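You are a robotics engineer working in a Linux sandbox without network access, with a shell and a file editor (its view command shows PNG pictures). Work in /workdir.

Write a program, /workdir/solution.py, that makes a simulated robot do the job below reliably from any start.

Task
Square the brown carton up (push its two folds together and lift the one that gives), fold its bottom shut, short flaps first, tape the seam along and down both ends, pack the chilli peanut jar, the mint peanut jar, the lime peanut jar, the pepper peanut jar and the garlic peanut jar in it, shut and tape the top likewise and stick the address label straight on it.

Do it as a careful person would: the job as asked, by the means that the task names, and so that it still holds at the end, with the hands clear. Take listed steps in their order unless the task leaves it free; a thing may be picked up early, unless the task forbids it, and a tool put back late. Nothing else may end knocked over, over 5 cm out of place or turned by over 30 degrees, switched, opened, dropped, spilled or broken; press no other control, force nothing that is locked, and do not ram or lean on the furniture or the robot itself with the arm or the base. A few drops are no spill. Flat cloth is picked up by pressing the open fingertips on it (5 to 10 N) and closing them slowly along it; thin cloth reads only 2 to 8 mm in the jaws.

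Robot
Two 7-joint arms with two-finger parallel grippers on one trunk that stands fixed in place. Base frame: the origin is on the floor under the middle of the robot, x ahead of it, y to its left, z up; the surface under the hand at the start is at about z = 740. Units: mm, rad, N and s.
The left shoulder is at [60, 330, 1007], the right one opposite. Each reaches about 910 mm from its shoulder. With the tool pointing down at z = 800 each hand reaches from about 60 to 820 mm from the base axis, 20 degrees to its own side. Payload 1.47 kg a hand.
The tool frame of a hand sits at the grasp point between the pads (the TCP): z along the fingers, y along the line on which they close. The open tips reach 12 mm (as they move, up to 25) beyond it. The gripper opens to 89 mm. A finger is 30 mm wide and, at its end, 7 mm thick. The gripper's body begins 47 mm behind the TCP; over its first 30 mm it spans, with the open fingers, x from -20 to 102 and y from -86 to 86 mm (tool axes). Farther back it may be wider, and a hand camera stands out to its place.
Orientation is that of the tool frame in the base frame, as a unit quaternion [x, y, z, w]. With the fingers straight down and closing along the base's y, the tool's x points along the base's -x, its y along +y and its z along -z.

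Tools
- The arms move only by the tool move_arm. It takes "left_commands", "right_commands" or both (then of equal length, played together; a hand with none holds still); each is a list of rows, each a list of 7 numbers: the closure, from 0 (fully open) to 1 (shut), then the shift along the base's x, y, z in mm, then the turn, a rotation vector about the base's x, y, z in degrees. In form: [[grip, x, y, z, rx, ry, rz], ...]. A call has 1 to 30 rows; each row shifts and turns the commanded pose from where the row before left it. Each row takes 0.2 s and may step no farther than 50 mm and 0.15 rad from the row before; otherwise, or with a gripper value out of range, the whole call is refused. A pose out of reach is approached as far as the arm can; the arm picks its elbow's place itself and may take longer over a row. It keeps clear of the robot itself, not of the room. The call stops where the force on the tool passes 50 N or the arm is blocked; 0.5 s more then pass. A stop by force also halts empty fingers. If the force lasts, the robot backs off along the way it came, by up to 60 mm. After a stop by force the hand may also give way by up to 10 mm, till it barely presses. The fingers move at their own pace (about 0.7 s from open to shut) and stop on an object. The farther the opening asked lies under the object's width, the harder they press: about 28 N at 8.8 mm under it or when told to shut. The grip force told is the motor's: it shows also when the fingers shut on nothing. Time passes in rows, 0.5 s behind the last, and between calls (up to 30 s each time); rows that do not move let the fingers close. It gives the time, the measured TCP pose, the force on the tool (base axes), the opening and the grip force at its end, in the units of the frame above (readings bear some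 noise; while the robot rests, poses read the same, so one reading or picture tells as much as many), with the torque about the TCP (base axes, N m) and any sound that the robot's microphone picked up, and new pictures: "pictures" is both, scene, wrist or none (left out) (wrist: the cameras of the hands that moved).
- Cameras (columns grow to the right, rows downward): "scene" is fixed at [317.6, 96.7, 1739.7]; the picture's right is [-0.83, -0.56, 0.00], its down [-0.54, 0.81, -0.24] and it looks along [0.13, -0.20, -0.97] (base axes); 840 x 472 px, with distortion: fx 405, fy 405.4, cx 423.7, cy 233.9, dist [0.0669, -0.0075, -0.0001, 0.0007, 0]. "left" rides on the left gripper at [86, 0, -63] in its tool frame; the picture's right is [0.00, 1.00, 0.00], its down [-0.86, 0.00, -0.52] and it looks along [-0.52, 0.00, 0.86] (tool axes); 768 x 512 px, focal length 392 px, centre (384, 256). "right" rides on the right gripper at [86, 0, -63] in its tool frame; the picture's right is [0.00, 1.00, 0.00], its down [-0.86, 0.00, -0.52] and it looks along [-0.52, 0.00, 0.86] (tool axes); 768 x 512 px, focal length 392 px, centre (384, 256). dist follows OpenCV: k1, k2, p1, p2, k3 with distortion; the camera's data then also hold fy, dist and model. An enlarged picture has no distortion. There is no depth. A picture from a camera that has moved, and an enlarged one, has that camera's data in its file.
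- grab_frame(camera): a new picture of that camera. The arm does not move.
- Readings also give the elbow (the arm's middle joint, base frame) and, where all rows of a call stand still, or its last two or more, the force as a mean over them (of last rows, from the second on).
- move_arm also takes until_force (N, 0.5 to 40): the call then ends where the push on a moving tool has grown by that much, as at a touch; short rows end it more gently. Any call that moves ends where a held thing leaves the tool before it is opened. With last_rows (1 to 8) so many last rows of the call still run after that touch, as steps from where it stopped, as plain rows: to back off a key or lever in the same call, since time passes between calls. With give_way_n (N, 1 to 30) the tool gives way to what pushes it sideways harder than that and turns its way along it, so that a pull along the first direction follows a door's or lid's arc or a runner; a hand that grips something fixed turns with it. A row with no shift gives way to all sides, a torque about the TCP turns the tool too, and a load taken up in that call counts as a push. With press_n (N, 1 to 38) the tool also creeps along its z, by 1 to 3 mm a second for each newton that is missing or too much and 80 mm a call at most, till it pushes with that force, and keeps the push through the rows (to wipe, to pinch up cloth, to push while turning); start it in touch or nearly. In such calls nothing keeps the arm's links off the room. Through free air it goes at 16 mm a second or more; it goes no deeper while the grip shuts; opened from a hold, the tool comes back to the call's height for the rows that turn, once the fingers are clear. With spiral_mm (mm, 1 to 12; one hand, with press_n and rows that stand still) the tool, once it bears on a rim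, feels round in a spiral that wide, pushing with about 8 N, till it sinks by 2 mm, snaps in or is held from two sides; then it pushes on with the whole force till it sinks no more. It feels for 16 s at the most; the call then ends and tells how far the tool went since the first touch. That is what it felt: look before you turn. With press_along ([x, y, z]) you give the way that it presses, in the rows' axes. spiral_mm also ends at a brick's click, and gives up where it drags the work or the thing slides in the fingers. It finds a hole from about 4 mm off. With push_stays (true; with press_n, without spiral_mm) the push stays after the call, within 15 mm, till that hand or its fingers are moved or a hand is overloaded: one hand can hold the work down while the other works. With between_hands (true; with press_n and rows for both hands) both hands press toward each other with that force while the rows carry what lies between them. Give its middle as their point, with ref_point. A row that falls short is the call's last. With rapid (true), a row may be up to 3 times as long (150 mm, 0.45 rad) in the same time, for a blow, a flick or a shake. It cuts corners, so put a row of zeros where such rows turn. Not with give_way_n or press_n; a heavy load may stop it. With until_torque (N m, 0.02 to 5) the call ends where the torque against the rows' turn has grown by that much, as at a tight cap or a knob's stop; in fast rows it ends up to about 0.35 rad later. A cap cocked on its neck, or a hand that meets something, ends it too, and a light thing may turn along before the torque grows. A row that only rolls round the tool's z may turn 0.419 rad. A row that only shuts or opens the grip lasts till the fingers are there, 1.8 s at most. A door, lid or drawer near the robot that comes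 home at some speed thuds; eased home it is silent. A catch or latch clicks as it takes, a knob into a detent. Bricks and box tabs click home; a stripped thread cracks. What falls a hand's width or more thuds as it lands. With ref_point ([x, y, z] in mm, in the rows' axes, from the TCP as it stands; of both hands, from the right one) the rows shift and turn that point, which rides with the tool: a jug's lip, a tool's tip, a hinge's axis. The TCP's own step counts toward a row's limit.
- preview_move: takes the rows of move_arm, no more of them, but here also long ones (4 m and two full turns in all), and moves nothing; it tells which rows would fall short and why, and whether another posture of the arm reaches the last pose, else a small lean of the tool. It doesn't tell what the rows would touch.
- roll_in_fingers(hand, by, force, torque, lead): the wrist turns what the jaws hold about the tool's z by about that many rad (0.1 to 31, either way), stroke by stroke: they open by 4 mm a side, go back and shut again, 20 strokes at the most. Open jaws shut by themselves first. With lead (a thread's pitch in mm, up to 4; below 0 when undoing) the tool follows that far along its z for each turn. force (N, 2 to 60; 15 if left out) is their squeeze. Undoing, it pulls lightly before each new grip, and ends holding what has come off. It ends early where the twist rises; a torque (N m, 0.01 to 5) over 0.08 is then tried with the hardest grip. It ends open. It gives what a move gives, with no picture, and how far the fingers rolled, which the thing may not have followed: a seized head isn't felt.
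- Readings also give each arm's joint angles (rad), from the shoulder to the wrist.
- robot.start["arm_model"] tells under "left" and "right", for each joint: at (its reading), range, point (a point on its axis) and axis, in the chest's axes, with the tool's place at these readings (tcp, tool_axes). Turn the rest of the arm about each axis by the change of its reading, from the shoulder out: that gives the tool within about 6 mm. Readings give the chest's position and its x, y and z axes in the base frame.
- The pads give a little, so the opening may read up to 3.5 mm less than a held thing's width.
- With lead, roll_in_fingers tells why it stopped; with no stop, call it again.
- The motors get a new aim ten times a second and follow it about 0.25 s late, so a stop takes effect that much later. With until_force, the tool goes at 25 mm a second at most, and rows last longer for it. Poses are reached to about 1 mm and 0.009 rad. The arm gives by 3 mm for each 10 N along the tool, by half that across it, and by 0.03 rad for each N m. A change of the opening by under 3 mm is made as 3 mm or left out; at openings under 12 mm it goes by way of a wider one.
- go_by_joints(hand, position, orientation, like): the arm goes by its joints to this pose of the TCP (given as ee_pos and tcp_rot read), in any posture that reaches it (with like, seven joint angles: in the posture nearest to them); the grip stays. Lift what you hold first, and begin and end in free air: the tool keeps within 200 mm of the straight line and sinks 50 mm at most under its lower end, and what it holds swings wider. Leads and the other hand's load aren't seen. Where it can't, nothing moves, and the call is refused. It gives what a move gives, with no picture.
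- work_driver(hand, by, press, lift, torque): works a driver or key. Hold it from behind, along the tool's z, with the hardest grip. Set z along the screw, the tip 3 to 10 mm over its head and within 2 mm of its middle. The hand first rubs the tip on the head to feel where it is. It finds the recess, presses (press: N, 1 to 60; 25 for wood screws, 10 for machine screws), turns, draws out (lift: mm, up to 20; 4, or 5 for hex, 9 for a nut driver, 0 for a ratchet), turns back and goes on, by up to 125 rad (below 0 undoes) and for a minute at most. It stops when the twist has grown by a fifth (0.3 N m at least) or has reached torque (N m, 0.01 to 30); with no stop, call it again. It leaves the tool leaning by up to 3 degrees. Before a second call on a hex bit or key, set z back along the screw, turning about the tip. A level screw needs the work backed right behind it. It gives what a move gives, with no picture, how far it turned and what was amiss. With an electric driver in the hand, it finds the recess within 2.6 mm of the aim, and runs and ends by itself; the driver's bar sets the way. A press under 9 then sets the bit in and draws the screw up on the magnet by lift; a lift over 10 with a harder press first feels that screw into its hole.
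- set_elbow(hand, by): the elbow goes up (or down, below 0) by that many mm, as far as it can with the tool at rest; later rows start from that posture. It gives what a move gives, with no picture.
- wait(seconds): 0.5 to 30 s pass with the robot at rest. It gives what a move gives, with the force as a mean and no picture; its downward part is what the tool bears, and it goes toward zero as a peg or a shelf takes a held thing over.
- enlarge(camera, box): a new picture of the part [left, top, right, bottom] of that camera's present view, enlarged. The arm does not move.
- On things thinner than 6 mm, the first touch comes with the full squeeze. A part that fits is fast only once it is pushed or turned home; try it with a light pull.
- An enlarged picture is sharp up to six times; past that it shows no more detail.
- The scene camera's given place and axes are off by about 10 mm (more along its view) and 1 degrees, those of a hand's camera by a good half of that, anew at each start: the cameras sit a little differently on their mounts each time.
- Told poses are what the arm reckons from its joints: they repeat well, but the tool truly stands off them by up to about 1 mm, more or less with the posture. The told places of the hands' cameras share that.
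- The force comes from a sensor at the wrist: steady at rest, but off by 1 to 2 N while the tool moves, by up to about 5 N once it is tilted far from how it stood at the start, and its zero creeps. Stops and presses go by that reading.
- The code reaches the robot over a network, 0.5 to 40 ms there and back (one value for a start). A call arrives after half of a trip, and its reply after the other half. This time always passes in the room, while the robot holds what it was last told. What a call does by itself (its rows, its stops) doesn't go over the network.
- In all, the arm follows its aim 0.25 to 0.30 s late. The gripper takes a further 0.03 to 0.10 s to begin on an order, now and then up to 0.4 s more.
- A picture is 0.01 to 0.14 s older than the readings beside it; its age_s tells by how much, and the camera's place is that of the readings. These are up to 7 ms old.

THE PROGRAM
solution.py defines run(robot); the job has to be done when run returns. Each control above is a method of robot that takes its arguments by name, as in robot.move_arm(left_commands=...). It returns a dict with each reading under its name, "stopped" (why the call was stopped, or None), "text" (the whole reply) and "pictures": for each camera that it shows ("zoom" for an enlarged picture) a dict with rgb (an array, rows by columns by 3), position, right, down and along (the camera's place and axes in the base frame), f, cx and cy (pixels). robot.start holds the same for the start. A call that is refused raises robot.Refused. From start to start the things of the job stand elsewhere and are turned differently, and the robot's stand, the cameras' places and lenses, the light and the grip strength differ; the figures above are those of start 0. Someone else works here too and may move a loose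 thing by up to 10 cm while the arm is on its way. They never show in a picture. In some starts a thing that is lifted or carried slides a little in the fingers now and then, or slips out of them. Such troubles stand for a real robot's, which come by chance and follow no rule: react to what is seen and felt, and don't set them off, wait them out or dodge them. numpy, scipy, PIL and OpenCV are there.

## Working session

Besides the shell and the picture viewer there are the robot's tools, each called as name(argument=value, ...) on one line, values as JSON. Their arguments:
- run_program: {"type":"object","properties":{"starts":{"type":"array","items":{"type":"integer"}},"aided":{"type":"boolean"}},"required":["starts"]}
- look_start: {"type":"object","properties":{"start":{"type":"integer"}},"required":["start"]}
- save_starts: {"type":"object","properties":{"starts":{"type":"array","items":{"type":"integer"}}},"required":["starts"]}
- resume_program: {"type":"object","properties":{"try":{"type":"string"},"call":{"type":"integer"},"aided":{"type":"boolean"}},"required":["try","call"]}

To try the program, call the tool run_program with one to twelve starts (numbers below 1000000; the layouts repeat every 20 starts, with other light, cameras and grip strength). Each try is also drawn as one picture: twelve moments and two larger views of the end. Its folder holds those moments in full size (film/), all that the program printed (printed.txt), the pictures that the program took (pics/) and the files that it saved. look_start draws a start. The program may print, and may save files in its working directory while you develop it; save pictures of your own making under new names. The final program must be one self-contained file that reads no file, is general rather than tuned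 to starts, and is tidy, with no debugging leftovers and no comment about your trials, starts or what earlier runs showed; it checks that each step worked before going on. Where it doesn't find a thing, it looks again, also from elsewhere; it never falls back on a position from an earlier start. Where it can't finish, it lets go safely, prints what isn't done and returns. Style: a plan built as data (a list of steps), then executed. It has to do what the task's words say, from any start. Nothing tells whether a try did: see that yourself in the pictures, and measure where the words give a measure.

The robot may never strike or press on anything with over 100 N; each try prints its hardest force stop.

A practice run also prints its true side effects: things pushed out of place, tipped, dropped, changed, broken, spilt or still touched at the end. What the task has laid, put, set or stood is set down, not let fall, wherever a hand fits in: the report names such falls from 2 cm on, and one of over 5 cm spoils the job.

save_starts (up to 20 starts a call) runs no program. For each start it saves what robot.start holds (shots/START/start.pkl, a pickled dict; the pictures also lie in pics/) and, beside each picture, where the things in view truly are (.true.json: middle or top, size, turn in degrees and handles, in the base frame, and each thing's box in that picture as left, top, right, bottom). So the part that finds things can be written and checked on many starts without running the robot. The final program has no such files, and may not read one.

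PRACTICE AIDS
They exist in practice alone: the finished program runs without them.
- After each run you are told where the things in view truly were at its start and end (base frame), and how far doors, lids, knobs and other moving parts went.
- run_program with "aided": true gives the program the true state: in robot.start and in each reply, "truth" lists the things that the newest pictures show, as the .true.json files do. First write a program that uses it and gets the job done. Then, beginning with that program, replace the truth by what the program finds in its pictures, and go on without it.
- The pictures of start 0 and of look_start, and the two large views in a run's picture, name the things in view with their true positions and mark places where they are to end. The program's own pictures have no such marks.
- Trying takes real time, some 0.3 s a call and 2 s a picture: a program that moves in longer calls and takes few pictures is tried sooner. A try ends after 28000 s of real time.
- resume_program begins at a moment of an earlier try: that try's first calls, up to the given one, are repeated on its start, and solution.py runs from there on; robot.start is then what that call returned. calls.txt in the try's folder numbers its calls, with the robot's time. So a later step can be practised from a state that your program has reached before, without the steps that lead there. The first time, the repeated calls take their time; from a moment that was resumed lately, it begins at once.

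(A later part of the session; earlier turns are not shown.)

```bash
cd /workdir; cat my/p1_eyes.py
```

```text
# ---------------------------------------------------------------- seeing

# Each colour as margins that are all positive for it; from log red/green, log blue/green and log brightness.
COLOURS = {
    'brown': lambda r, b, light: [(r - b - 0.27) / 0.15, (r + 0.05) / 0.1, (0.7 - r) / 0.1],
    'orange': lambda r, b, light: [(r - b - 0.85) / 0.15, (r - 0.2) / 0.1, (-0.35 - b) / 0.15],
    'red': lambda r, b, light: [(r - 0.45) / 0.15, (b + 0.38) / 0.12, (0.3 - b) / 0.15],
    'green': lambda r, b, light: [(-0.42 - r - b) / 0.15, (-0.1 - r) / 0.1, (-0.1 - b) / 0.1],
    'yellow': lambda r, b, light: [(-0.85 - b) / 0.25, (0.36 - r) / 0.07],
    'purple': lambda r, b, light: [(r - 0.22) / 0.12, (b - 0.3) / 0.15],
    'dark': lambda r, b, light: [(-0.4 - light) / 0.3, (0.2 - np.hypot(r, b)) / 0.08],
    'grey': lambda r, b, light: [(0.25 - light) / 0.2, (0.24 - np.hypot(r, b)) / 0.08],
    'white': lambda r, b, light: [(light - 0.05) / 0.2, (0.22 - np.hypot(r, b)) / 0.08],
}


class View:
    """A picture of a hand's camera, with the camera's place corrected by its offset on the mount."""

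    def __init__(self, picture, mount):
        axes = np.stack([picture[k] for k in ('right', 'down', 'along')], 1)
        self.rgb, self.f, self.middle = picture['rgb'], picture['f'], V(picture['cx'], picture['cy']) - 0.5
        self.place = picture['position'] + axes @ mount[:3]
        self.axes = axes @ Rotation.from_rotvec(mount[3:], degrees=True).as_matrix()
        self.logs, self.maps = np.log(cv2.GaussianBlur(self.rgb.astype(np.float32), (0, 0), 0.8) + 6), {}

    def rays(self, pixels):
        rays = np.c_[(pixels - self.middle) / self.f, np.ones(len(pixels))] @ self.axes.T
        return rays / np.linalg.norm(rays, axis=1, keepdims=True)

    def pixels(self, points):
        """Where the points appear that lie ahead of the camera."""
        seen = (points - self.place) @ self.axes
        seen = seen[seen[:, 2] > 20]
        return self.middle + self.f * seen[:, :2] / seen[:, 2:]

    def plan(self, image, corner, size):
        """A level square of an image as seen from above, a pixel for each mm."""
        lens = V((self.f, 0, self.middle[0]), (0, self.f, self.middle[1]), (0, 0, 1))
        warp = lens @ self.axes.T @ np.c_[np.eye(3, 2), corner - self.place]
        return cv2.warpPerspective(image, warp, (size, size), flags=cv2.WARP_INVERSE_MAP | cv2.INTER_LINEAR,
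                                   borderMode=cv2.BORDER_REPLICATE)

    def likeness(self, colour):
        """For each pixel: 1 where it has the colour, -1 where it has not."""
        if colour not in self.maps:
            r, g, b = self.logs.transpose(2, 0, 1)
            like = np.clip(np.min(COLOURS[colour](r - g, b - g, g - np.median(g)), 0), -1, 1)
            if colour == 'dark':    # leave out thin lines, and the fingers, which reach in from the lower edge
                like = cv2.morphologyEx(like, cv2.MORPH_OPEN, np.ones((7, 7)))
                blobs = cv2.connectedComponents((like > 0).astype(np.uint8))[1]
                like[np.isin(blobs, blobs[-1]) & (blobs > 0)] = -1
            self.maps[colour] = like
        return self.maps[colour]

    def sums(self, colour, blur):
        """The likeness summed along the rows; with a blur, only its steps count."""
        if (colour, blur) not in self.maps:
            like = self.likeness(colour)
            steps = like - cv2.GaussianBlur(like, (0, 0), blur) if blur else like
            self.maps[colour, blur] = np.pad(np.cumsum(steps, 1), ((0, 0), (1, 0)))
        return self.maps[colour, blur]

    def cover(self, points, colour, blur=0):
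        """The likeness summed over the outline of a convex body, and the outline's area in the picture."""
        pixels, (rows, columns) = self.pixels(points), self.rgb.shape[:2]
        if len(pixels) < 3:
            return np.zeros(2)
        hull = pixels[cv2.convexHull(pixels.astype(np.float32), returnPoints=False)[:, 0]]
        hull = np.roll(hull, -hull[:, 1].argmin(), 0)
        top, lowest = hull[0, 1], hull[:, 1].argmax()
        y = np.arange(max(0, round(top)), min(rows, round(hull[lowest, 1]) + 1))
        share = np.minimum(y + 0.5, hull[lowest, 1]) - np.maximum(y - 0.5, top)
        sums, ends = self.sums(colour, blur), []
        for side in (hull[:lowest + 1], np.vstack([hull[:1], hull[:lowest - 1:-1]])):
            x = np.clip(np.interp(y, side[:, 1], side[:, 0]) + 0.5, 0, columns - 1e-3)
            k = x.astype(int)
            ends.append(np.stack([sums[y, k] + (x - k) * (sums[y, k + 1] - sums[y, k]), x]))
        return (ends[0] - ends[1]) @ share


CAMERA, CAMERA_TILT = V(86, 0, -63), 31                # in the tool's axes
OPEN_TIPS = V((15, -49.4, 12.2), (15, 49.4, 12.2))     # the edges of the open fingertips that face the camera


def fingertips(pictures):
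    """Where the open fingertips appear: the fingers are what stays dark in all pictures."""
    grey = np.max([p['rgb'].mean(2) for p in pictures], 0)
    blobs = cv2.connectedComponents((grey < 1.6 * np.percentile(grey[-100:], 10)).astype(np.uint8))[1]
    found = []
    for side in np.split(blobs[-1], 2):
        rows, columns = np.nonzero(blobs == np.bincount(side[side > 0]).argmax())
        top = np.sort(rows)[10]
        found.append((columns[rows == top + 1].mean(), top - 0.5))
    return V(*found)


def calibrate(pictures, hand):
    """A camera's offset on its mount (mm, degrees), from pictures of which the last was taken at the pose given.

    With the right offset the rays to matched features meet, and the fingertips appear where they are.
    """
    sift = cv2.SIFT_create(1500, contrastThreshold=0.02)
    features = [sift.detectAndCompute(cv2.cvtColor(p['rgb'], cv2.COLOR_RGB2GRAY), None) for p in pictures]
    pairs = []
    for i, j in combinations(range(len(pictures)), 2):
        (spots, marks), (other_spots, other_marks) = features[i], features[j]
        matches = np.array([(spots[a.queryIdx].pt, other_spots[a.trainIdx].pt)
                            for a, b in cv2.BFMatcher().knnMatch(marks, other_marks, k=2)
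                            if a.distance < 0.7 * b.distance]).reshape(-1, 2, 2) - 0.25
        pairs.append((i, j, matches[np.linalg.norm(matches[:, 0] - matches[:, 1], axis=1) > 8]))
    seen_tips = fingertips(pictures)

    def misses(mount):
        views, found = [View(p, mount) for p in pictures], [mount / (6, 6, 6, 0.6, 0.6, 0.6) * 0.3]
        found.append(np.tile((views[-1].pixels(hand.p + OPEN_TIPS @ hand.R.T) - seen_tips).ravel(), 25) / 2)
        for i, j, matches in pairs:
            base = unit(views[j].place - views[i].place)
            a, b = views[i].rays(matches[:, 0]), views[j].rays(matches[:, 1])
            spread = np.hypot(np.linalg.norm(np.cross(base, a), axis=1), np.linalg.norm(np.cross(base, b), axis=1))
            found.append(views[i].f * np.cross(a, b) @ base / spread)
        return np.concatenate(found)

    mount = np.zeros(6)
    for scale in (30, 8, 2, 0.7):
        mount = least_squares(misses, mount, loss='cauchy', f_scale=scale, x_scale=(6, 6, 6, 0.6, 0.6, 0.6)).x
    print('   mount', np.round(mount, 2).tolist(), int((np.abs(misses(mount)) < 1).sum()), np.round(misses(mount)[6:10] * 2, 1))
    return mount


def box(x, y, z, n=2):
    """Points on the edges of a box."""
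    points = np.stack(np.meshgrid(*[np.linspace(*span, n) for span in (x, y)], z), -1).reshape(-1, 3)
    return points[np.isin(points[:, 0], x) | np.isin(points[:, 1], y)]


def drum(x, y, radius, z):
    return V(*[(x + radius * cos(a), y + radius * sin(a), h) for a in range(0, 360, 15) for h in z])


class Shape(namedtuple('Shape', 'name parts grain')):
    """A thing made of convex parts (colour, points); grain is the step of a search for it, in mm."""

    def locate(self, views, guess, reach, swing):
        """Searches round a guess, by reach (mm) and swing (degrees). Returns the best frame and its fit, up to 1."""
        radius = max(np.hypot(*points.T[:2]).max() for _, points in self.parts)
        per_mm = np.degrees(1 / radius) if swing else 0

        def frame(x):
            return Frame(guess.origin + (x[0], x[1], 0), guess.yaw + x[2] * per_mm)

        def covers(x, blur):
            f = frame(x)
            return V(*[sum(view.cover(f.origin + points @ f.R.T, colour, blur) for view in views)
                       for colour, points in self.parts])

        def steps(span):
            return np.linspace(-span, span, 2 * int(np.ceil(span / self.grain)) + 1)

        grid = product(steps(reach), steps(reach), steps(swing / per_mm if swing else 0))
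        x = V(*max(grid, key=lambda x: covers(x, 50)[:, 0].sum()))
        for blur, size in ((20, self.grain / 2), (5, 1.5)):
            x = minimize(lambda x: -covers(x, blur)[:, 0].sum(), x, method='Nelder-Mead',
                         options=dict(initial_simplex=x + size * np.eye(4, 3), xatol=0.1, fatol=np.inf)).x
        likeness, area = covers(x, 0).T
        return frame(x), (likeness / (area + 50)).min()


class Disc(namedtuple('Disc', 'name colour radius height')):
    """A thing known by its round, level top."""

    def locate(self, views, guess, reach, swing):
        """Searches a plan view for a ring of edges round the colour. Returns the best frame and its fit, up to 1."""
        y, x = np.mgrid[-30:31, -30:31]
        ring = np.exp(-(np.hypot(x, y) - self.radius) ** 2 / 1.5)
        ring = ring * np.exp(2j * np.arctan2(y, x)) / ring.sum()
        inside = np.hypot(x, y) < self.radius - 3
        corner, size = guess.origin + (-reach - 30, -reach - 30, self.height), int(2 * reach + 61)
        fits = []
        for view in views:
            plan = view.plan(view.logs, corner, size)
            slope = cv2.Sobel(plan, -1, 1, 0) + 1j * cv2.Sobel(plan, -1, 0, 1)
            edges = (slope ** 2).sum(2) / ((np.abs(slope) ** 2).sum(2) + 0.15)
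            roundness = cv2.filter2D(edges.real, -1, ring.real) + cv2.filter2D(edges.imag, -1, ring.imag)
            colour = cv2.filter2D(view.plan(view.likeness(self.colour), corner, size), -1, inside / inside.sum())
            fits.append(roundness * np.clip(colour + 0.4, 0, 1))
        fit = np.mean(np.sort(fits, 0)[-2:], 0)[30:-30, 30:-30]
        row, column = np.unravel_index(fit.argmax(), fit.shape)
        return Frame(guess.origin + (column - reach, row - reach, 0), guess.yaw), fit.max()


def nodded(pose, target):
    """The pose, turned about the line on which the fingers close so that its camera looks toward the target."""
    x, _, z = (target - pose.p) @ pose.R - CAMERA
    return pose._replace(R=pose.R @ ry(np.clip(np.degrees(np.arctan2(x, z)) + CAMERA_TILT, -40, 40)))


class Job:
    """The robot, and what is known of the things."""

    def __init__(self, robot):
        self.robot, self.arms = robot, Arms(robot)
        self.mounts, self.jars = {}, {}
        self.carton = self.gun = self.gun_home = self.label = None

    def look(self, *hands):
        return [View(self.robot.grab_frame(camera=h)['pictures'][h], self.mounts[h]) for h in hands]

    def find(self, shape, guess, *hands, reach=110, swing=20):
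        """Looks for a thing round where it was last; if it is not seen, looks again from other places."""
        home = {h: self.arms.aim[h] for h in hands}
        for shift in (None, (0, 0, 70), (-50, 0, 120), (50, 0, 120)):
            if shift:
                self.arms.go(**{h: [nodded(pose.shifted(V(*shift)), guess.origin)] for h, pose in home.items()}, rest=1)
            frame, fit = shape.locate(self.look(*hands), guess, reach, swing)
            if fit > 0.45:
                return frame
        raise Failed('the %s is not to be seen' % shape.name)

    def close_in(self, shape, frame, ways, **search):
        """Takes the hands up to a thing, until it is still seen where they went. ways(frame) gives their poses."""
        for _ in range(5):
            track = ways(frame)
            self.arms.go(**track, step=30, rest=1)
            self.arms.tare(*track)
            aimed, frame = frame, self.find(shape, frame, *track, **search)
            if np.linalg.norm(frame.origin - aimed.origin) < 7 and abs(frame.yaw - aimed.yaw) < 4:
                return frame
        raise Failed('the %s does not stay in one place' % shape.name)
```

```bash
cd /workdir; cat my/p2_a.py
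```

```text
# ---------------------------------------------------------------- the carton

TABLE = 740.0
LONG, SHORT = 117.0, 96.5      # from the carton's middle to the hinges of its short and long flaps
FLAP = 97.0
BOTTOM_UP, UPRIGHT = TABLE + 193.5, TABLE + 98.0   # height of the upper hinges
FOLD_A, FOLD_C = 115.0, -305.0  # the outer folds of the flat carton, from the middle of its lower long wall
WORK = Frame((510, -148, 0), -42)   # where both hands and the tape gun can get at the carton
PACK = Frame((435, -140, 0), -70)   # where the left hand reaches both it and the jars

POSTURES = {
    'left looking': (0.15, -0.4, 0.3, 2.08, 0.12, 1.45, -2.55),
    'right looking': (0.4, -0.25, 0.1, 1.92, 0.02, 1.56, -2.55),
    'lift fold': (0.54, 0.27, 0.2, 1.77, -0.21, 1.21, 0.49),
    'push fold': (0.17, -0.19, -0.3, 2.35, -0.4, 0.91, 1.13),
    'left at flap': (0.2, 0.3, 0.7, 1.6, 0.2, 1.2, -1.5),
    'right at flap': (0.05, 0.0, 0.1, 1.9, 0.08, 1.2, -0.7),
    'right folding': (0.04, 0.17, 0.12, 1.8, 0.08, 1.1, 2.4),
    'left at end': (0.7, -0.28, 0.3, 2.4, -1.4, 0.6, -0.5),
    'left at lying end': (0.4, 0.0, 0.5, 2.4, -2.3, 0.5, 0.0),
    'right at lying end': (-0.3, 0.3, 0.0, 2.1, 0.6, 1.2, -1.3),
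    'right at end': (-0.3, 0.75, 0.11, 1.43, 0.8, 1.53, -1.58),
    'over jars': (0.15, -0.1, 0.45, 1.92, 0.05, 1.3, 0.58),
    'over gun': (-0.3, -0.3, -0.25, 2.45, 0.2, 0.65, 2.4),
}

FLAT_CARTON = Shape('flat carton', [('brown', box((-146, 146), (-306, 114), (1, 8)))], 20)
GUN = Shape('tape gun', [('red', box((-57.5, 69), (-10, 10), (-13, 13.5))), ('red', drum(130, 27, 37, (26,)))], 14)
LABEL = Shape('address label', [('white', box((-57.5, 57.5), (-46, 46), (0,)))], 12)
LIDS = {name: Disc(name + ' jar', colour, 23.3, 76) for name, colour in
        dict(chilli='red', mint='green', lime='yellow', pepper='grey', garlic='purple').items()}
SURVEY = [  # for each hand: its place, its turn about the vertical and its lean
    (((390, 160, 1080), 5, 0), ((400, -150, 1080), -5, 8)),
    (((480, 180, 1060), 15, 25), ((520, -260, 1040), -15, -5)),
    (((560, 60, 1060), 50, 5), ((560, -380, 1060), -45, 22)),
    (((620, 130, 1040), 95, 28), ((600, -330, 1050), -70, 0)),
    (((620, 110, 1060), 140, 5), ((620, -400, 1060), -120, 22)),
]


def standing(carton, top):
    """The squared carton, from the table up to a height over its upper hinges."""
    return Shape('carton', [('brown', box((-LONG - 2, LONG + 2), (-SHORT - 2, SHORT + 2), (TABLE - carton.origin[2], top), 5))], 20)


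def survey(job):
    """Looks over the table from several sides, which calibrates the cameras, and finds the things."""
    arms, shots = job.arms, []
    stations = [{h: Pose(V(*p), rz(yaw) @ ry(lean) @ DOWN, JAWS) for h, (p, yaw, lean) in zip(HANDS, pair)} for pair in SURVEY]
    for h in HANDS:
        arms.swing(h, stations[0][h], POSTURES[h + ' looking'])
    for poses in stations:
        arms.go(**{h: [pose] for h, pose in poses.items()}, rest=2, pictures='wrist')
        shots.append(arms.reply['pictures'])
    views = {}
    for h in HANDS:
        job.mounts[h] = calibrate([shot[h] for shot in shots], Pose(arms.place(h), arms.axes(h), JAWS))
        views[h] = [View(shot[h], job.mounts[h]) for shot in shots]

    def spot(shape, hand, middle, reach, swing):
        frame, fit = shape.locate(views[hand][:4], Frame(middle, 0), reach, swing)
        return frame if fit > 0.3 else job.find(shape, Frame(middle, 0), hand, reach=reach, swing=swing)

    job.carton = spot(FLAT_CARTON, 'right', (480, -140, TABLE), 100, 40)
    job.gun = job.gun_home = spot(GUN, 'right', (410, -540, TABLE + 29), 90, 30)
    job.label = spot(LABEL, 'left', (690, 100, TABLE + 75), 80, 40)
    job.jars = {name: spot(lid, 'left', (460, 130, TABLE + 10), 160, 0) for name, lid in LIDS.items()}


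def open_carton(job):
    """Pushes the two folds together, lifts the one that gives and bends the tube past square, so that it stays open."""
    arms, flat = job.arms, job.carton

    def pusher(y, z, lean, edge=-15):
        return flat.hand((0, y, z), rx(lean - 90) @ ACROSS, part=(edge, 0, tips(0)))

    def lifter(y, z, lean=12):
        return flat.hand((0, y, z), rx(lean) @ AHEAD, part=(0, 6.5, tips(0)))

    def fold_c(angle):
        return FOLD_C + min(135, 220 * (1 - cos(angle)))

    def push(angle, squeeze):
        return pusher(fold_c(angle) - 1 + squeeze, np.interp(angle, [10, 60, 90], [3, 7, 14]),
                      np.interp(angle, [35, 60, 90], [72, 88, 120]))

    def lift(angle, squeeze):
        arm = 230 - squeeze
        return lifter(fold_c(angle) + 193 + arm * cos(angle), 3 + arm * sin(angle) - np.interp(angle, [0, 50, 70], [9, 7, 8]),
                      np.interp(angle, [50, 90], [12, 2]))

    def top(angle, dz):
        return pusher(fold_c(90) + 135 + 230 * cos(angle), 5 + 230 * sin(angle) + dz, 122, 15)

    def over_folds(frame):
        nonlocal flat
        flat = frame
        return dict(left=[lifter(FOLD_A + 12, 105)], right=[pusher(FOLD_C - 12, 105, 72)])

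    arms.go(left=[arms.aim['left'].opened(0)], right=[arms.aim['right'].opened(0)])
    arms.swing('left', lifter(FOLD_A + 14, 220), POSTURES['lift fold'])
    arms.swing('right', pusher(FOLD_C - 14, 220, 72), POSTURES['push fold'])
    flat = job.close_in(FLAT_CARTON, flat, over_folds)
    arms.go(left=[lifter(FOLD_A + 12, 20)], right=[pusher(FOLD_C - 12, 20, 72)], step=20)
    arms.tare(*HANDS)
    arms.go(left=[lifter(FOLD_A + 12, 2.5)], right=[pusher(FOLD_C - 12, 3, 72)], step=8)
    squeeze = 7
    for _ in range(4):
        arms.go(left=[lift(2, squeeze)], right=[push(2, squeeze)], step=4, rest=2)
        missing = 18 - arms.force('left') @ flat.R[:, 1]
        show(arms, 'squeeze %.1f' % squeeze, K=flat)
        if abs(missing) < 2:
            break
        squeeze += np.clip(0.5 * missing, -4, 4)
    along = squeeze
    for angle in range(10, 91, 10):
        squeeze = np.interp(angle, [10, 40], [squeeze, 3])
        arms.go(left=[lift(angle - 5, along), lift(angle, along)], right=[push(angle - 5, squeeze), push(angle, squeeze)],
                step=10, rest=1)
        wanted = np.interp(angle, [10, 30, 50, 70], [10, 5, 5, 6])
        along += 0.5 * (wanted - arms.force('left') @ flat.R @ V(0, cos(angle), sin(angle)))
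    show(arms, 'along %.1f' % along, K=flat)

    aside = arms.aim['right'].shifted(flat.R @ V(0, -25, 15))
    arms.move('right', aside, aside.shifted(flat.R @ V(0, -25, 245)), top(90, 25), top(90, 12))
    arms.tare('right')
    if not arms.move('right', top(90, -12), step=4, until_force=3) and not DRY:
        raise Failed('the carton did not rise')
    dz = arms.place('right')[2] - top(90, 0).p[2] - 3 if not DRY else -3
    arms.move('right', top(90, dz), rest=1)
    aside = arms.aim['left'].shifted(flat.R @ V(0, 30, 15))
    arms.move('left', aside, aside.shifted(flat.R @ V(0, 60, 0)))
    for angle in (100, 110, 120, 127, 115, 100, 91):
        arms.move('right', top(angle, dz), step=10, rest=1)
        dz += 0.25 * (arms.force('right')[2] - 5)
    job.carton = flat.shifted(0, fold_c(90) + 95, LONG + 1)


Clasp = namedtuple('Clasp', 'droop left right')    # how far the hands point down, and where their cameras face


def clasp(hand, middle, roll, half, style):
    """A shut fingertip against one of two opposite walls; the walls face along the frame's y."""
    s, R = 1 if hand == 'left' else -1, getattr(style, hand)
    return middle.hand((0, s * half, 0), ry(roll) @ rx(s * (style.droop - 90)) @ R, part=(0, s * 6.5 * -R[1, 1], tips(0)))


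def both_clasp(stations, half, style):
    return {h: [clasp(h, middle, roll, half, style) for middle, roll in stations] for h in HANDS}


def squeeze_walls(arms, middle, roll, half, style, force=7):
    """Closes both hands on two walls; returns the half distance at which they press with the force given."""
    for _ in range(6):
        arms.go(**both_clasp([(middle, roll)], half, style), step=4, rest=2)
        missing = force - (arms.force('left') - arms.force('right')) @ middle.R[:, 1] / 2
        show(arms, 'half %.1f' % half, K=middle)
        if abs(missing) < 1.2 or DRY:
            return half
        half -= np.clip(0.5 * missing, -3, 3)
    raise Failed('the carton is not between the hands')


def stand_carton(job):
    """Takes the lying tube between both hands and stands it with its bottom flaps up."""
    arms, middle, style = job.arms, job.carton, Clasp(35, AHEAD, AHEAD)
    arms.move('left', clasp('left', middle.shifted(0, 0, 60), -40, 130, style), clasp('left', middle, -40, 110, style))
    arms.tare('left')
    arms.move('left', clasp('left', middle, -40, 97, style), step=4)
    above = arms.aim['right'].shifted(30 * UP)
    arms.move('right', above, above.shifted(middle.R @ V(0, -200, 0)),
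              clasp('right', middle.shifted(0, 0, 100), -40, 140, style), clasp('right', middle, -40, 112, style))
    arms.tare('right')
    half = squeeze_walls(arms, middle, -40, 94, style)
    high = middle.shifted(0, 0, 80)
    there = Frame((490, -170, high.origin[2]), -18)
    down = there.at_height(TABLE + 148)
    arms.go(**both_clasp([(high, -40), (high.toward(there, 0.5), 5), (there, 50)], half, style), step=15, turn=4.5)
    arms.go(**both_clasp([(down, 50)], half, style), step=8, rest=1)
    show(arms, 'down', K=down)
    arms.go(**both_clasp([(down, 50)], 120, style), step=8)
    arms.go(**both_clasp([(down.shifted(0, 0, 40), 10), (down.shifted(0, 0, 190), -10)], 150, style))
    job.carton = there.at_height(BOTTOM_UP)


def carry_carton(job, place):
    """Pinches both short flaps, which squares the carton, and takes it to the place given."""
    arms, shape = job.arms, standing(job.carton, FLAP)
    goal = place.at_height(job.carton.origin[2])

    def pinch(*stations):
        return {h: [frame.hand((u, 0, height), R, opening, part=(0, 0, 0)) for frame, height, opening in stations]
                for h, u, R in (('left', -LONG, rx(-22) @ ACROSS), ('right', LONG, rx(8) @ rz(180) @ ACROSS))}

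    for h, (pose,) in pinch((job.carton, 190, 0)).items():
        arms.swing(h, pose, POSTURES[h + ' at flap'])
    for _ in range(3):
        carton = job.close_in(shape, job.carton, lambda frame: pinch((frame, 170, 56)))
        arms.go(**pinch((carton, 130, 56), (carton, 76, 56)), step=20)
        arms.go(**pinch((carton, 76, 0)))
        show(arms, 'pinched', K=carton)
        if all(arms.opening(h) > 1.5 for h in HANDS) or DRY:
            arms.go(**pinch(*[(carton.toward(goal, t), 82, 0) for t in np.linspace(0, 1, 5)], (goal, 76, 0)), step=10, turn=3, rest=1)
            carton = goal
        show(arms, 'drawn', K=goal)
        arms.go(**pinch((carton, 76, 30)))
        arms.go(**pinch((carton, 130, 30), (carton, 170, 56)), rest=1)
        job.carton = job.find(shape, carton, *HANDS)
        if np.linalg.norm(job.carton.origin - goal.origin) < 14 and abs(job.carton.yaw - goal.yaw) < 6:
            return
    raise Failed('the carton is not at its place')


def on_flap(carton, hinge, inward, R, angle, radius, gap=0, shift=(0, 0, 0), opening=0):
    """The fingertips' end face on a flap that is folded in by the angle given, its middle that far from the hinge."""
    inward = V(*inward)
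    along, normal = inward * sin(angle) + UP * cos(angle), UP * sin(angle) - inward * cos(angle)
    corner = min((R @ V(i * 15, j * 6.5, 0) for i in (1, -1) for j in (1, -1)), key=lambda p: p @ (normal - 0.05 * inward))
    face = unit(np.cross(np.cross(along, normal), R[:, 2]))
    face *= np.sign(face @ (inward + UP))
    p = V(*hinge) + along * (radius + corner @ (face - along)) + normal * (2 + gap - corner @ normal) + V(*shift)
    return carton.hand(p, R, opening)


HOLD_U = -62


def fold_flaps(job):
    """Folds the short flaps, then the long ones. The left hand stays across the seam."""
    arms, carton = job.arms, job.carton

    def far_short(angle, gap=0, up=0, opening=0):
        R = rx(np.interp(angle, [52, 66, 85], [0, 14, 25])) @ ACROSS
        return on_flap(carton, (LONG, -14, 0), (-1, 0, 0), R, angle, 60, gap, (-0.76 * opening, 0, up), opening)

    def near_short(angle, gap=0, up=0):
        return on_flap(carton, (-LONG, 4, 0), (1, 0, 0), rx(-16) @ ry(-27) @ ACROSS, angle, 62, gap, (0, 0, up))

    def left_long(angle, gap=0, up=0, slide=0):
        R = rx(-35 * (1 - slide)) @ ry(-15 * slide) @ ACROSS
        return on_flap(carton, (HOLD_U - 10 * (1 - slide), SHORT, 3), (0, -1, 0), R, angle, 64, gap, (0, -32.5 * slide, up))

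    def right_long(angle, gap=0, up=0):
        return on_flap(carton, (45, -SHORT, 3), (0, 1, 0), rx(25) @ ry(10) @ ACROSS, angle, 66, gap, (0, 0, up))

    arms.swing('right', far_short(0, 18, 100), POSTURES['right folding'])
    arms.go(left=[near_short(0, 18, 65)], right=[far_short(0, 18, 65)])
    arms.go(left=[near_short(0, 15)], right=[far_short(0, 15)], step=20)
    arms.tare(*HANDS)
    for angles in (range(5, 46, 5), range(50, 91, 5)):
        arms.go(left=[near_short(a) for a in angles], right=[far_short(a) for a in angles], step=8, turn=4, rest=1)
        show(arms, 'short', K=carton)
    arms.go(left=[near_short(96)], right=[far_short(90, 2)] + [far_short(90, 3, 0, w) for w in range(12, 73, 10)]
            + [far_short(90, -3, 0, 72)], rest=1)
    show(arms, 'spread', K=carton)

    here = arms.aim['left']
    arms.move('left', here.shifted(carton.R @ V(-25, 10, 50)), here.shifted(carton.R @ V(-25, 40, 115)),
              left_long(0, 20, 60), left_long(0, 12))
    arms.move('left', *[left_long(a) for a in range(10, 81, 10)], step=8, rest=1)
    show(arms, 'left long', K=carton)
    here = arms.aim['right']
    arms.go(left=[left_long(80), left_long(80), left_long(90, -7)],
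            right=[here.shifted(carton.R @ V(0, -20, 45)), here.shifted(carton.R @ V(0, -50, 130)),
                   right_long(0, 25, 60), right_long(0, 12)])
    arms.move('right', *[right_long(a) for a in range(10, 91, 10)], step=8, rest=1)
    show(arms, 'right long', K=carton)
    arms.go(left=[left_long(90, 1, slide=t) for t in (0, 0.25, 0.5, 0.75, 1)] + [left_long(90, -7, slide=1)],
            right=[right_long(90, -5)], turn=5, rest=2)
    arms.press('left', -UP, 18)
    show(arms, 'held', K=carton)
    arms.move('right', right_long(90, 30), right_long(90, 30).shifted(carton.R @ V(30, -110, 110)))
    show(arms, 'right off', K=carton)
```

```bash
cd /workdir; cat my/p2_b.py
```

```text
# ---------------------------------------------------------------- the tape gun
# The gun's own axes, from its handle: x toward the head, y toward the roll, z up as it lies.

GUN_GRIP, GUN_LEAN = V(45, 0, 1), -33     # the TCP on the handle, and the hand's lean about the line on which it closes
TO_ROLLER, ROLLER_RADIUS = V(191.5, -33.5, 0), 12.0
ROLLER_END = Shape('roller', [('dark', drum(0, 0, ROLLER_RADIUS, (26,)) @ rx(90).T)], 6)
END_WALL, LID = 118.6, 5.0                # the outer faces, from the carton's middle and from its upper hinges
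FAR, TOP, NEAR = (1, 0), (0, 1), (-1, 0)  # the outward normals (u, z) of the three faces that take tape


def roller_at(carton, u, z, tilt, push=(0, 0), longer=0, lean=GUN_LEAN):
    """The pose that has the roller at u, z over the seam while the carton bears on it with the force given.

    With a positive tilt the gun's head points toward the far end.
    """
    gun = np.stack([V(sin(tilt), 0, -cos(tilt)), V(cos(tilt), 0, sin(tilt)), V(0, -1, 0)], 1)
    lever = gun @ (TO_ROLLER + V(longer, 0, 0))
    force, soft = V(push[0], 0, push[1]), unit(np.cross(lever, V(0, 1, 0)))
    give = 1.5 * (force @ soft) * soft + 0.55 * force
    return Pose(carton.point(*(V(u, 0, z) - give - lever)), carton.R @ gun @ ry(lean) @ DOWN, 0)


def over_gun(gun, up, opening):
    return gun.hand(GUN_GRIP + up * UP, ry(GUN_LEAN) @ DOWN, opening, part=(0, 0, 0))


def gun_way(carton):
    """The stations at which the gun is turned from lying to upright."""
    return [Pose(V(500, -450, 1130), rz(90) @ ry(11) @ rx(-30) @ ry(-37) @ DOWN, 0), roller_at(carton, 150, 60, -30)]


def take_gun(job):
    arms = job.arms
    arms.swing('right', over_gun(job.gun, 200, 0), POSTURES['over gun'])
    gun = job.close_in(GUN, job.gun, lambda frame: dict(right=[over_gun(frame, 110, 54)]))
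    arms.move('right', over_gun(gun, 80, 54), over_gun(gun, 15, 54), step=25)
    arms.tare('right')
    arms.move('right', over_gun(gun, 0, 54), step=5)
    show(arms, 'at gun', ['right'])
    arms.set_jaws('right', 0)
    arms.move('right', over_gun(gun, 60, 0), step=8, rest=2)
    arms.holds['right'] = 'tape gun'
    show(arms, 'gun', ['right'])
    arms.move('right', over_gun(gun, 250, 0), *gun_way(job.carton), step=25, turn=5.5)


def find_seam(view, carton):
    """The carton's frame, set on the thin dark line between its long flaps."""
    grey = cv2.GaussianBlur(view.rgb.mean(2), (0, 0), 1.2)
    line = np.minimum(1 - grey / (cv2.morphologyEx(grey, cv2.MORPH_CLOSE, np.ones((15, 15))) + 1), 0.4)
    seam = np.linspace(-100, 100, 60)[:, None] * V(1, 0, 0) + 3.5 * UP

    def darkness(frame):
        return map_coordinates(line, view.pixels(frame.origin + seam @ frame.R.T).T[::-1], order=1).mean()

    found = max((Frame(carton.point(0, v, 0), carton.yaw + yaw) for v in np.arange(-20, 20, 0.5)
                 for yaw in np.arange(-7, 7, 0.25)), key=darkness)
    print('   seam', carton.local(found.origin), found.yaw - carton.yaw, round(darkness(found), 3))
    if darkness(found) < 0.05:
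        raise Failed('the seam is not to be seen')
    return found


class Roller:
    """Rolls the gun over the carton's faces, and corrects its aim by what it sees and feels."""

    def __init__(self, job):
        self.job, self.arms, self.carton = job, job.arms, job.carton
        self.longer, self.lean, self.proud = 0.0, GUN_LEAN - 4, {FAR: -2.0, TOP: 0.0, NEAR: 0.0}

    def pose(self, face, at, force=0, gap=0, tilt=None):
        """The roller on a face, at a place u along the top or z down an end."""
        spot = V(at, LID) if face == TOP else V(face[0] * END_WALL, at)
        if tilt is None:
            tilt = {FAR: -37, TOP: np.interp(at, [-END_WALL, -80, 0], [28, 15, 0]), NEAR: 73}[face]
        middle = spot + (ROLLER_RADIUS + gap + self.proud[face]) * V(*face)
        return roller_at(self.carton, *middle, tilt, force * V(*face), self.longer, self.lean)

    def hop(self, *poses):
        self.arms.move('right', *poses, step=14, turn=5)
        self.arms.tare('right')

    def sight(self):
        """Shows the roller to the left camera, over the seam, and learns how the gun sits in the fingers."""
        u, gap = 5, 18
        aimed = self.carton.shifted(u, 0, LID + ROLLER_RADIUS + gap)
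        self.hop(self.pose(TOP, 60, gap=40, tilt=-20), self.pose(TOP, u, gap=gap, tilt=-15))
        for _ in range(4):
            view, = self.job.look('left')
            seen, fit = ROLLER_END.locate([view], aimed, 36, 0)
            eye, end = aimed.local(view.place), aimed.local(seen.point(0, -26, 0))
            _, v, z = eye + (end - eye) * eye[0] / (eye[0] - end[0]) + V(0, 26, 0)
            print('   roller', round(fit, 2), 'aside %.1f longer %.1f' % (v, -z))
            if DRY: return
            if fit < 0.4:
                break
            self.lean -= np.degrees(v / TO_ROLLER[0])
            self.longer -= z
            if abs(v) < 4:
                return
            self.hop(self.pose(TOP, u, gap=gap, tilt=-15))
        raise Failed('the roller is not to be seen over the seam')

    def press(self, face, at, force):
        """Rolls to a place, and returns once the roller presses there."""
        for _ in range(8):
            self.arms.move('right', self.pose(face, at, force), step=6, turn=3, rest=1)
            felt = (self.arms.force('right') @ self.carton.R)[::2] @ face
            print('[%d] at %.0f felt %.1f longer %.1f' % (self.arms.robot.n, at, felt, self.longer), V(*self.proud.values()), self.arms.force('right') @ self.carton.R, self.arms.opening('right'), 'left', self.arms.force('left') @ self.carton.R)
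            if DRY: self.arms.heard += 'rip'; return
            excess = np.clip((felt - force) * (1.2 if face == FAR else 0.5), -3.5, 4)
            if face == TOP:
                self.longer += excess
            else:
                self.proud[face] += excess
            if felt > 0.7 * force:
                return
        raise Failed('the roller does not meet the carton')

    def lay(self, face, *places, force=6.5):
        """Rolls from place to place. Returns whether tape was heard to unwind on each stretch, and not to break."""
        whole = True
        for at in places:
            self.arms.heard = ''
            self.press(face, at, force)
            whole &= 'rip' in self.arms.heard and 'snap' not in self.arms.heard
        return whole

    def cut(self, leg):
        """Tips the gun until its blade is heard to cut the tape at the near end."""
        self.arms.heard = ''
        for z in (-leg, -47):
            self.arms.move('right', self.pose(NEAR, z, 4, tilt=55), step=5, turn=2.5)
            for tilt in (47, 44, 41, 38):
                self.arms.move('right', self.pose(NEAR, z, 4, tilt=tilt), step=5, turn=2.5, rest=1)
                show(self.arms, f'cut {tilt}', ['right'], K=self.carton)
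                if 'snap' in self.arms.heard or DRY:
                    self.arms.move('right', self.pose(NEAR, z, gap=35, tilt=tilt), step=8)
                    return True
        self.arms.move('right', self.pose(NEAR, -leg, gap=35, tilt=45), step=8)
        return False


def brace(job):
    """Moves the left hand off the seam, and holds the carton down beside it."""
    arms, carton = job.arms, job.carton

    def finger(z):
        return carton.hand((-40, 66, z), rx(-42) @ ACROSS, part=(-15, 0, tips(0)))

    if np.linalg.norm(arms.aim['left'].p - finger(0).p) > 25:
        arms.move('left', arms.aim['left'].shifted(20 * UP), finger(25), finger(8), step=15)
        arms.tare('left')
        arms.move('left', finger(-5), step=4, rest=2)
    arms.press('left', -UP, 22)


def tape_seam(job, leg):
    """Runs one strip up the far end, along the seam and down the near end, and cuts it off."""
    job.arms.press('left', -UP, 22)
    job.carton = find_seam(*job.look('left'), job.carton)
    roller = Roller(job)
    pose, edge = roller.pose, END_WALL - 12
    for _ in range(3):
        roller.sight()
        roller.hop(pose(TOP, 60, gap=30, tilt=-20), pose(TOP, END_WALL + 26, gap=25, tilt=-30), pose(FAR, -leg - 6, gap=12))
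        roller.press(FAR, -leg - 6, 6)
        whole = roller.lay(FAR, -25, -3, force=6)
        roller.hop(pose(FAR, -3, gap=5), pose(FAR, LID + 22, tilt=-30), pose(TOP, edge, gap=8))
        roller.press(TOP, edge, 4.5)
        if not (whole & roller.lay(TOP, 80, 45)):
            continue
        brace(job)
        whole = roller.lay(TOP, 0, -45, -78, -edge)
        roller.hop(pose(TOP, -edge, gap=6), pose(TOP, -END_WALL - 18, gap=3, tilt=50), pose(NEAR, -4, gap=9))
        roller.press(NEAR, -4, 6.5)
        whole &= roller.lay(NEAR, -leg)
        whole &= roller.cut(leg)
        roller.hop(roller_at(job.carton, -170, 50, 25), roller_at(job.carton, 0, 60, 0))
        if whole:
            job.look('left')
            return
    raise Failed('the tape does not lie in one piece along the seam')


def put_gun_back(job):
    arms, gun, carton = job.arms, job.gun_home, job.carton
    here = arms.aim['left']
    arms.move('left', here.shifted(20 * UP), here.shifted(V(-60, 130, 130)))
    arms.move('right', *gun_way(carton)[::-1], over_gun(gun, 250, 0), over_gun(gun, 60, 0), step=25, turn=5.5)
    arms.holds['right'] = None
    arms.move('right', over_gun(gun, 1, 0), step=8, rest=1)
    show(arms, 'gun down', ['right'])
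    arms.set_jaws('right', 54)
    arms.move('right', over_gun(gun, 40, 54), over_gun(gun, 110, 54), step=25, rest=1)
    job.gun = job.find(GUN, gun, 'right')
    arms.move('right', over_gun(gun, 240, 0))
```

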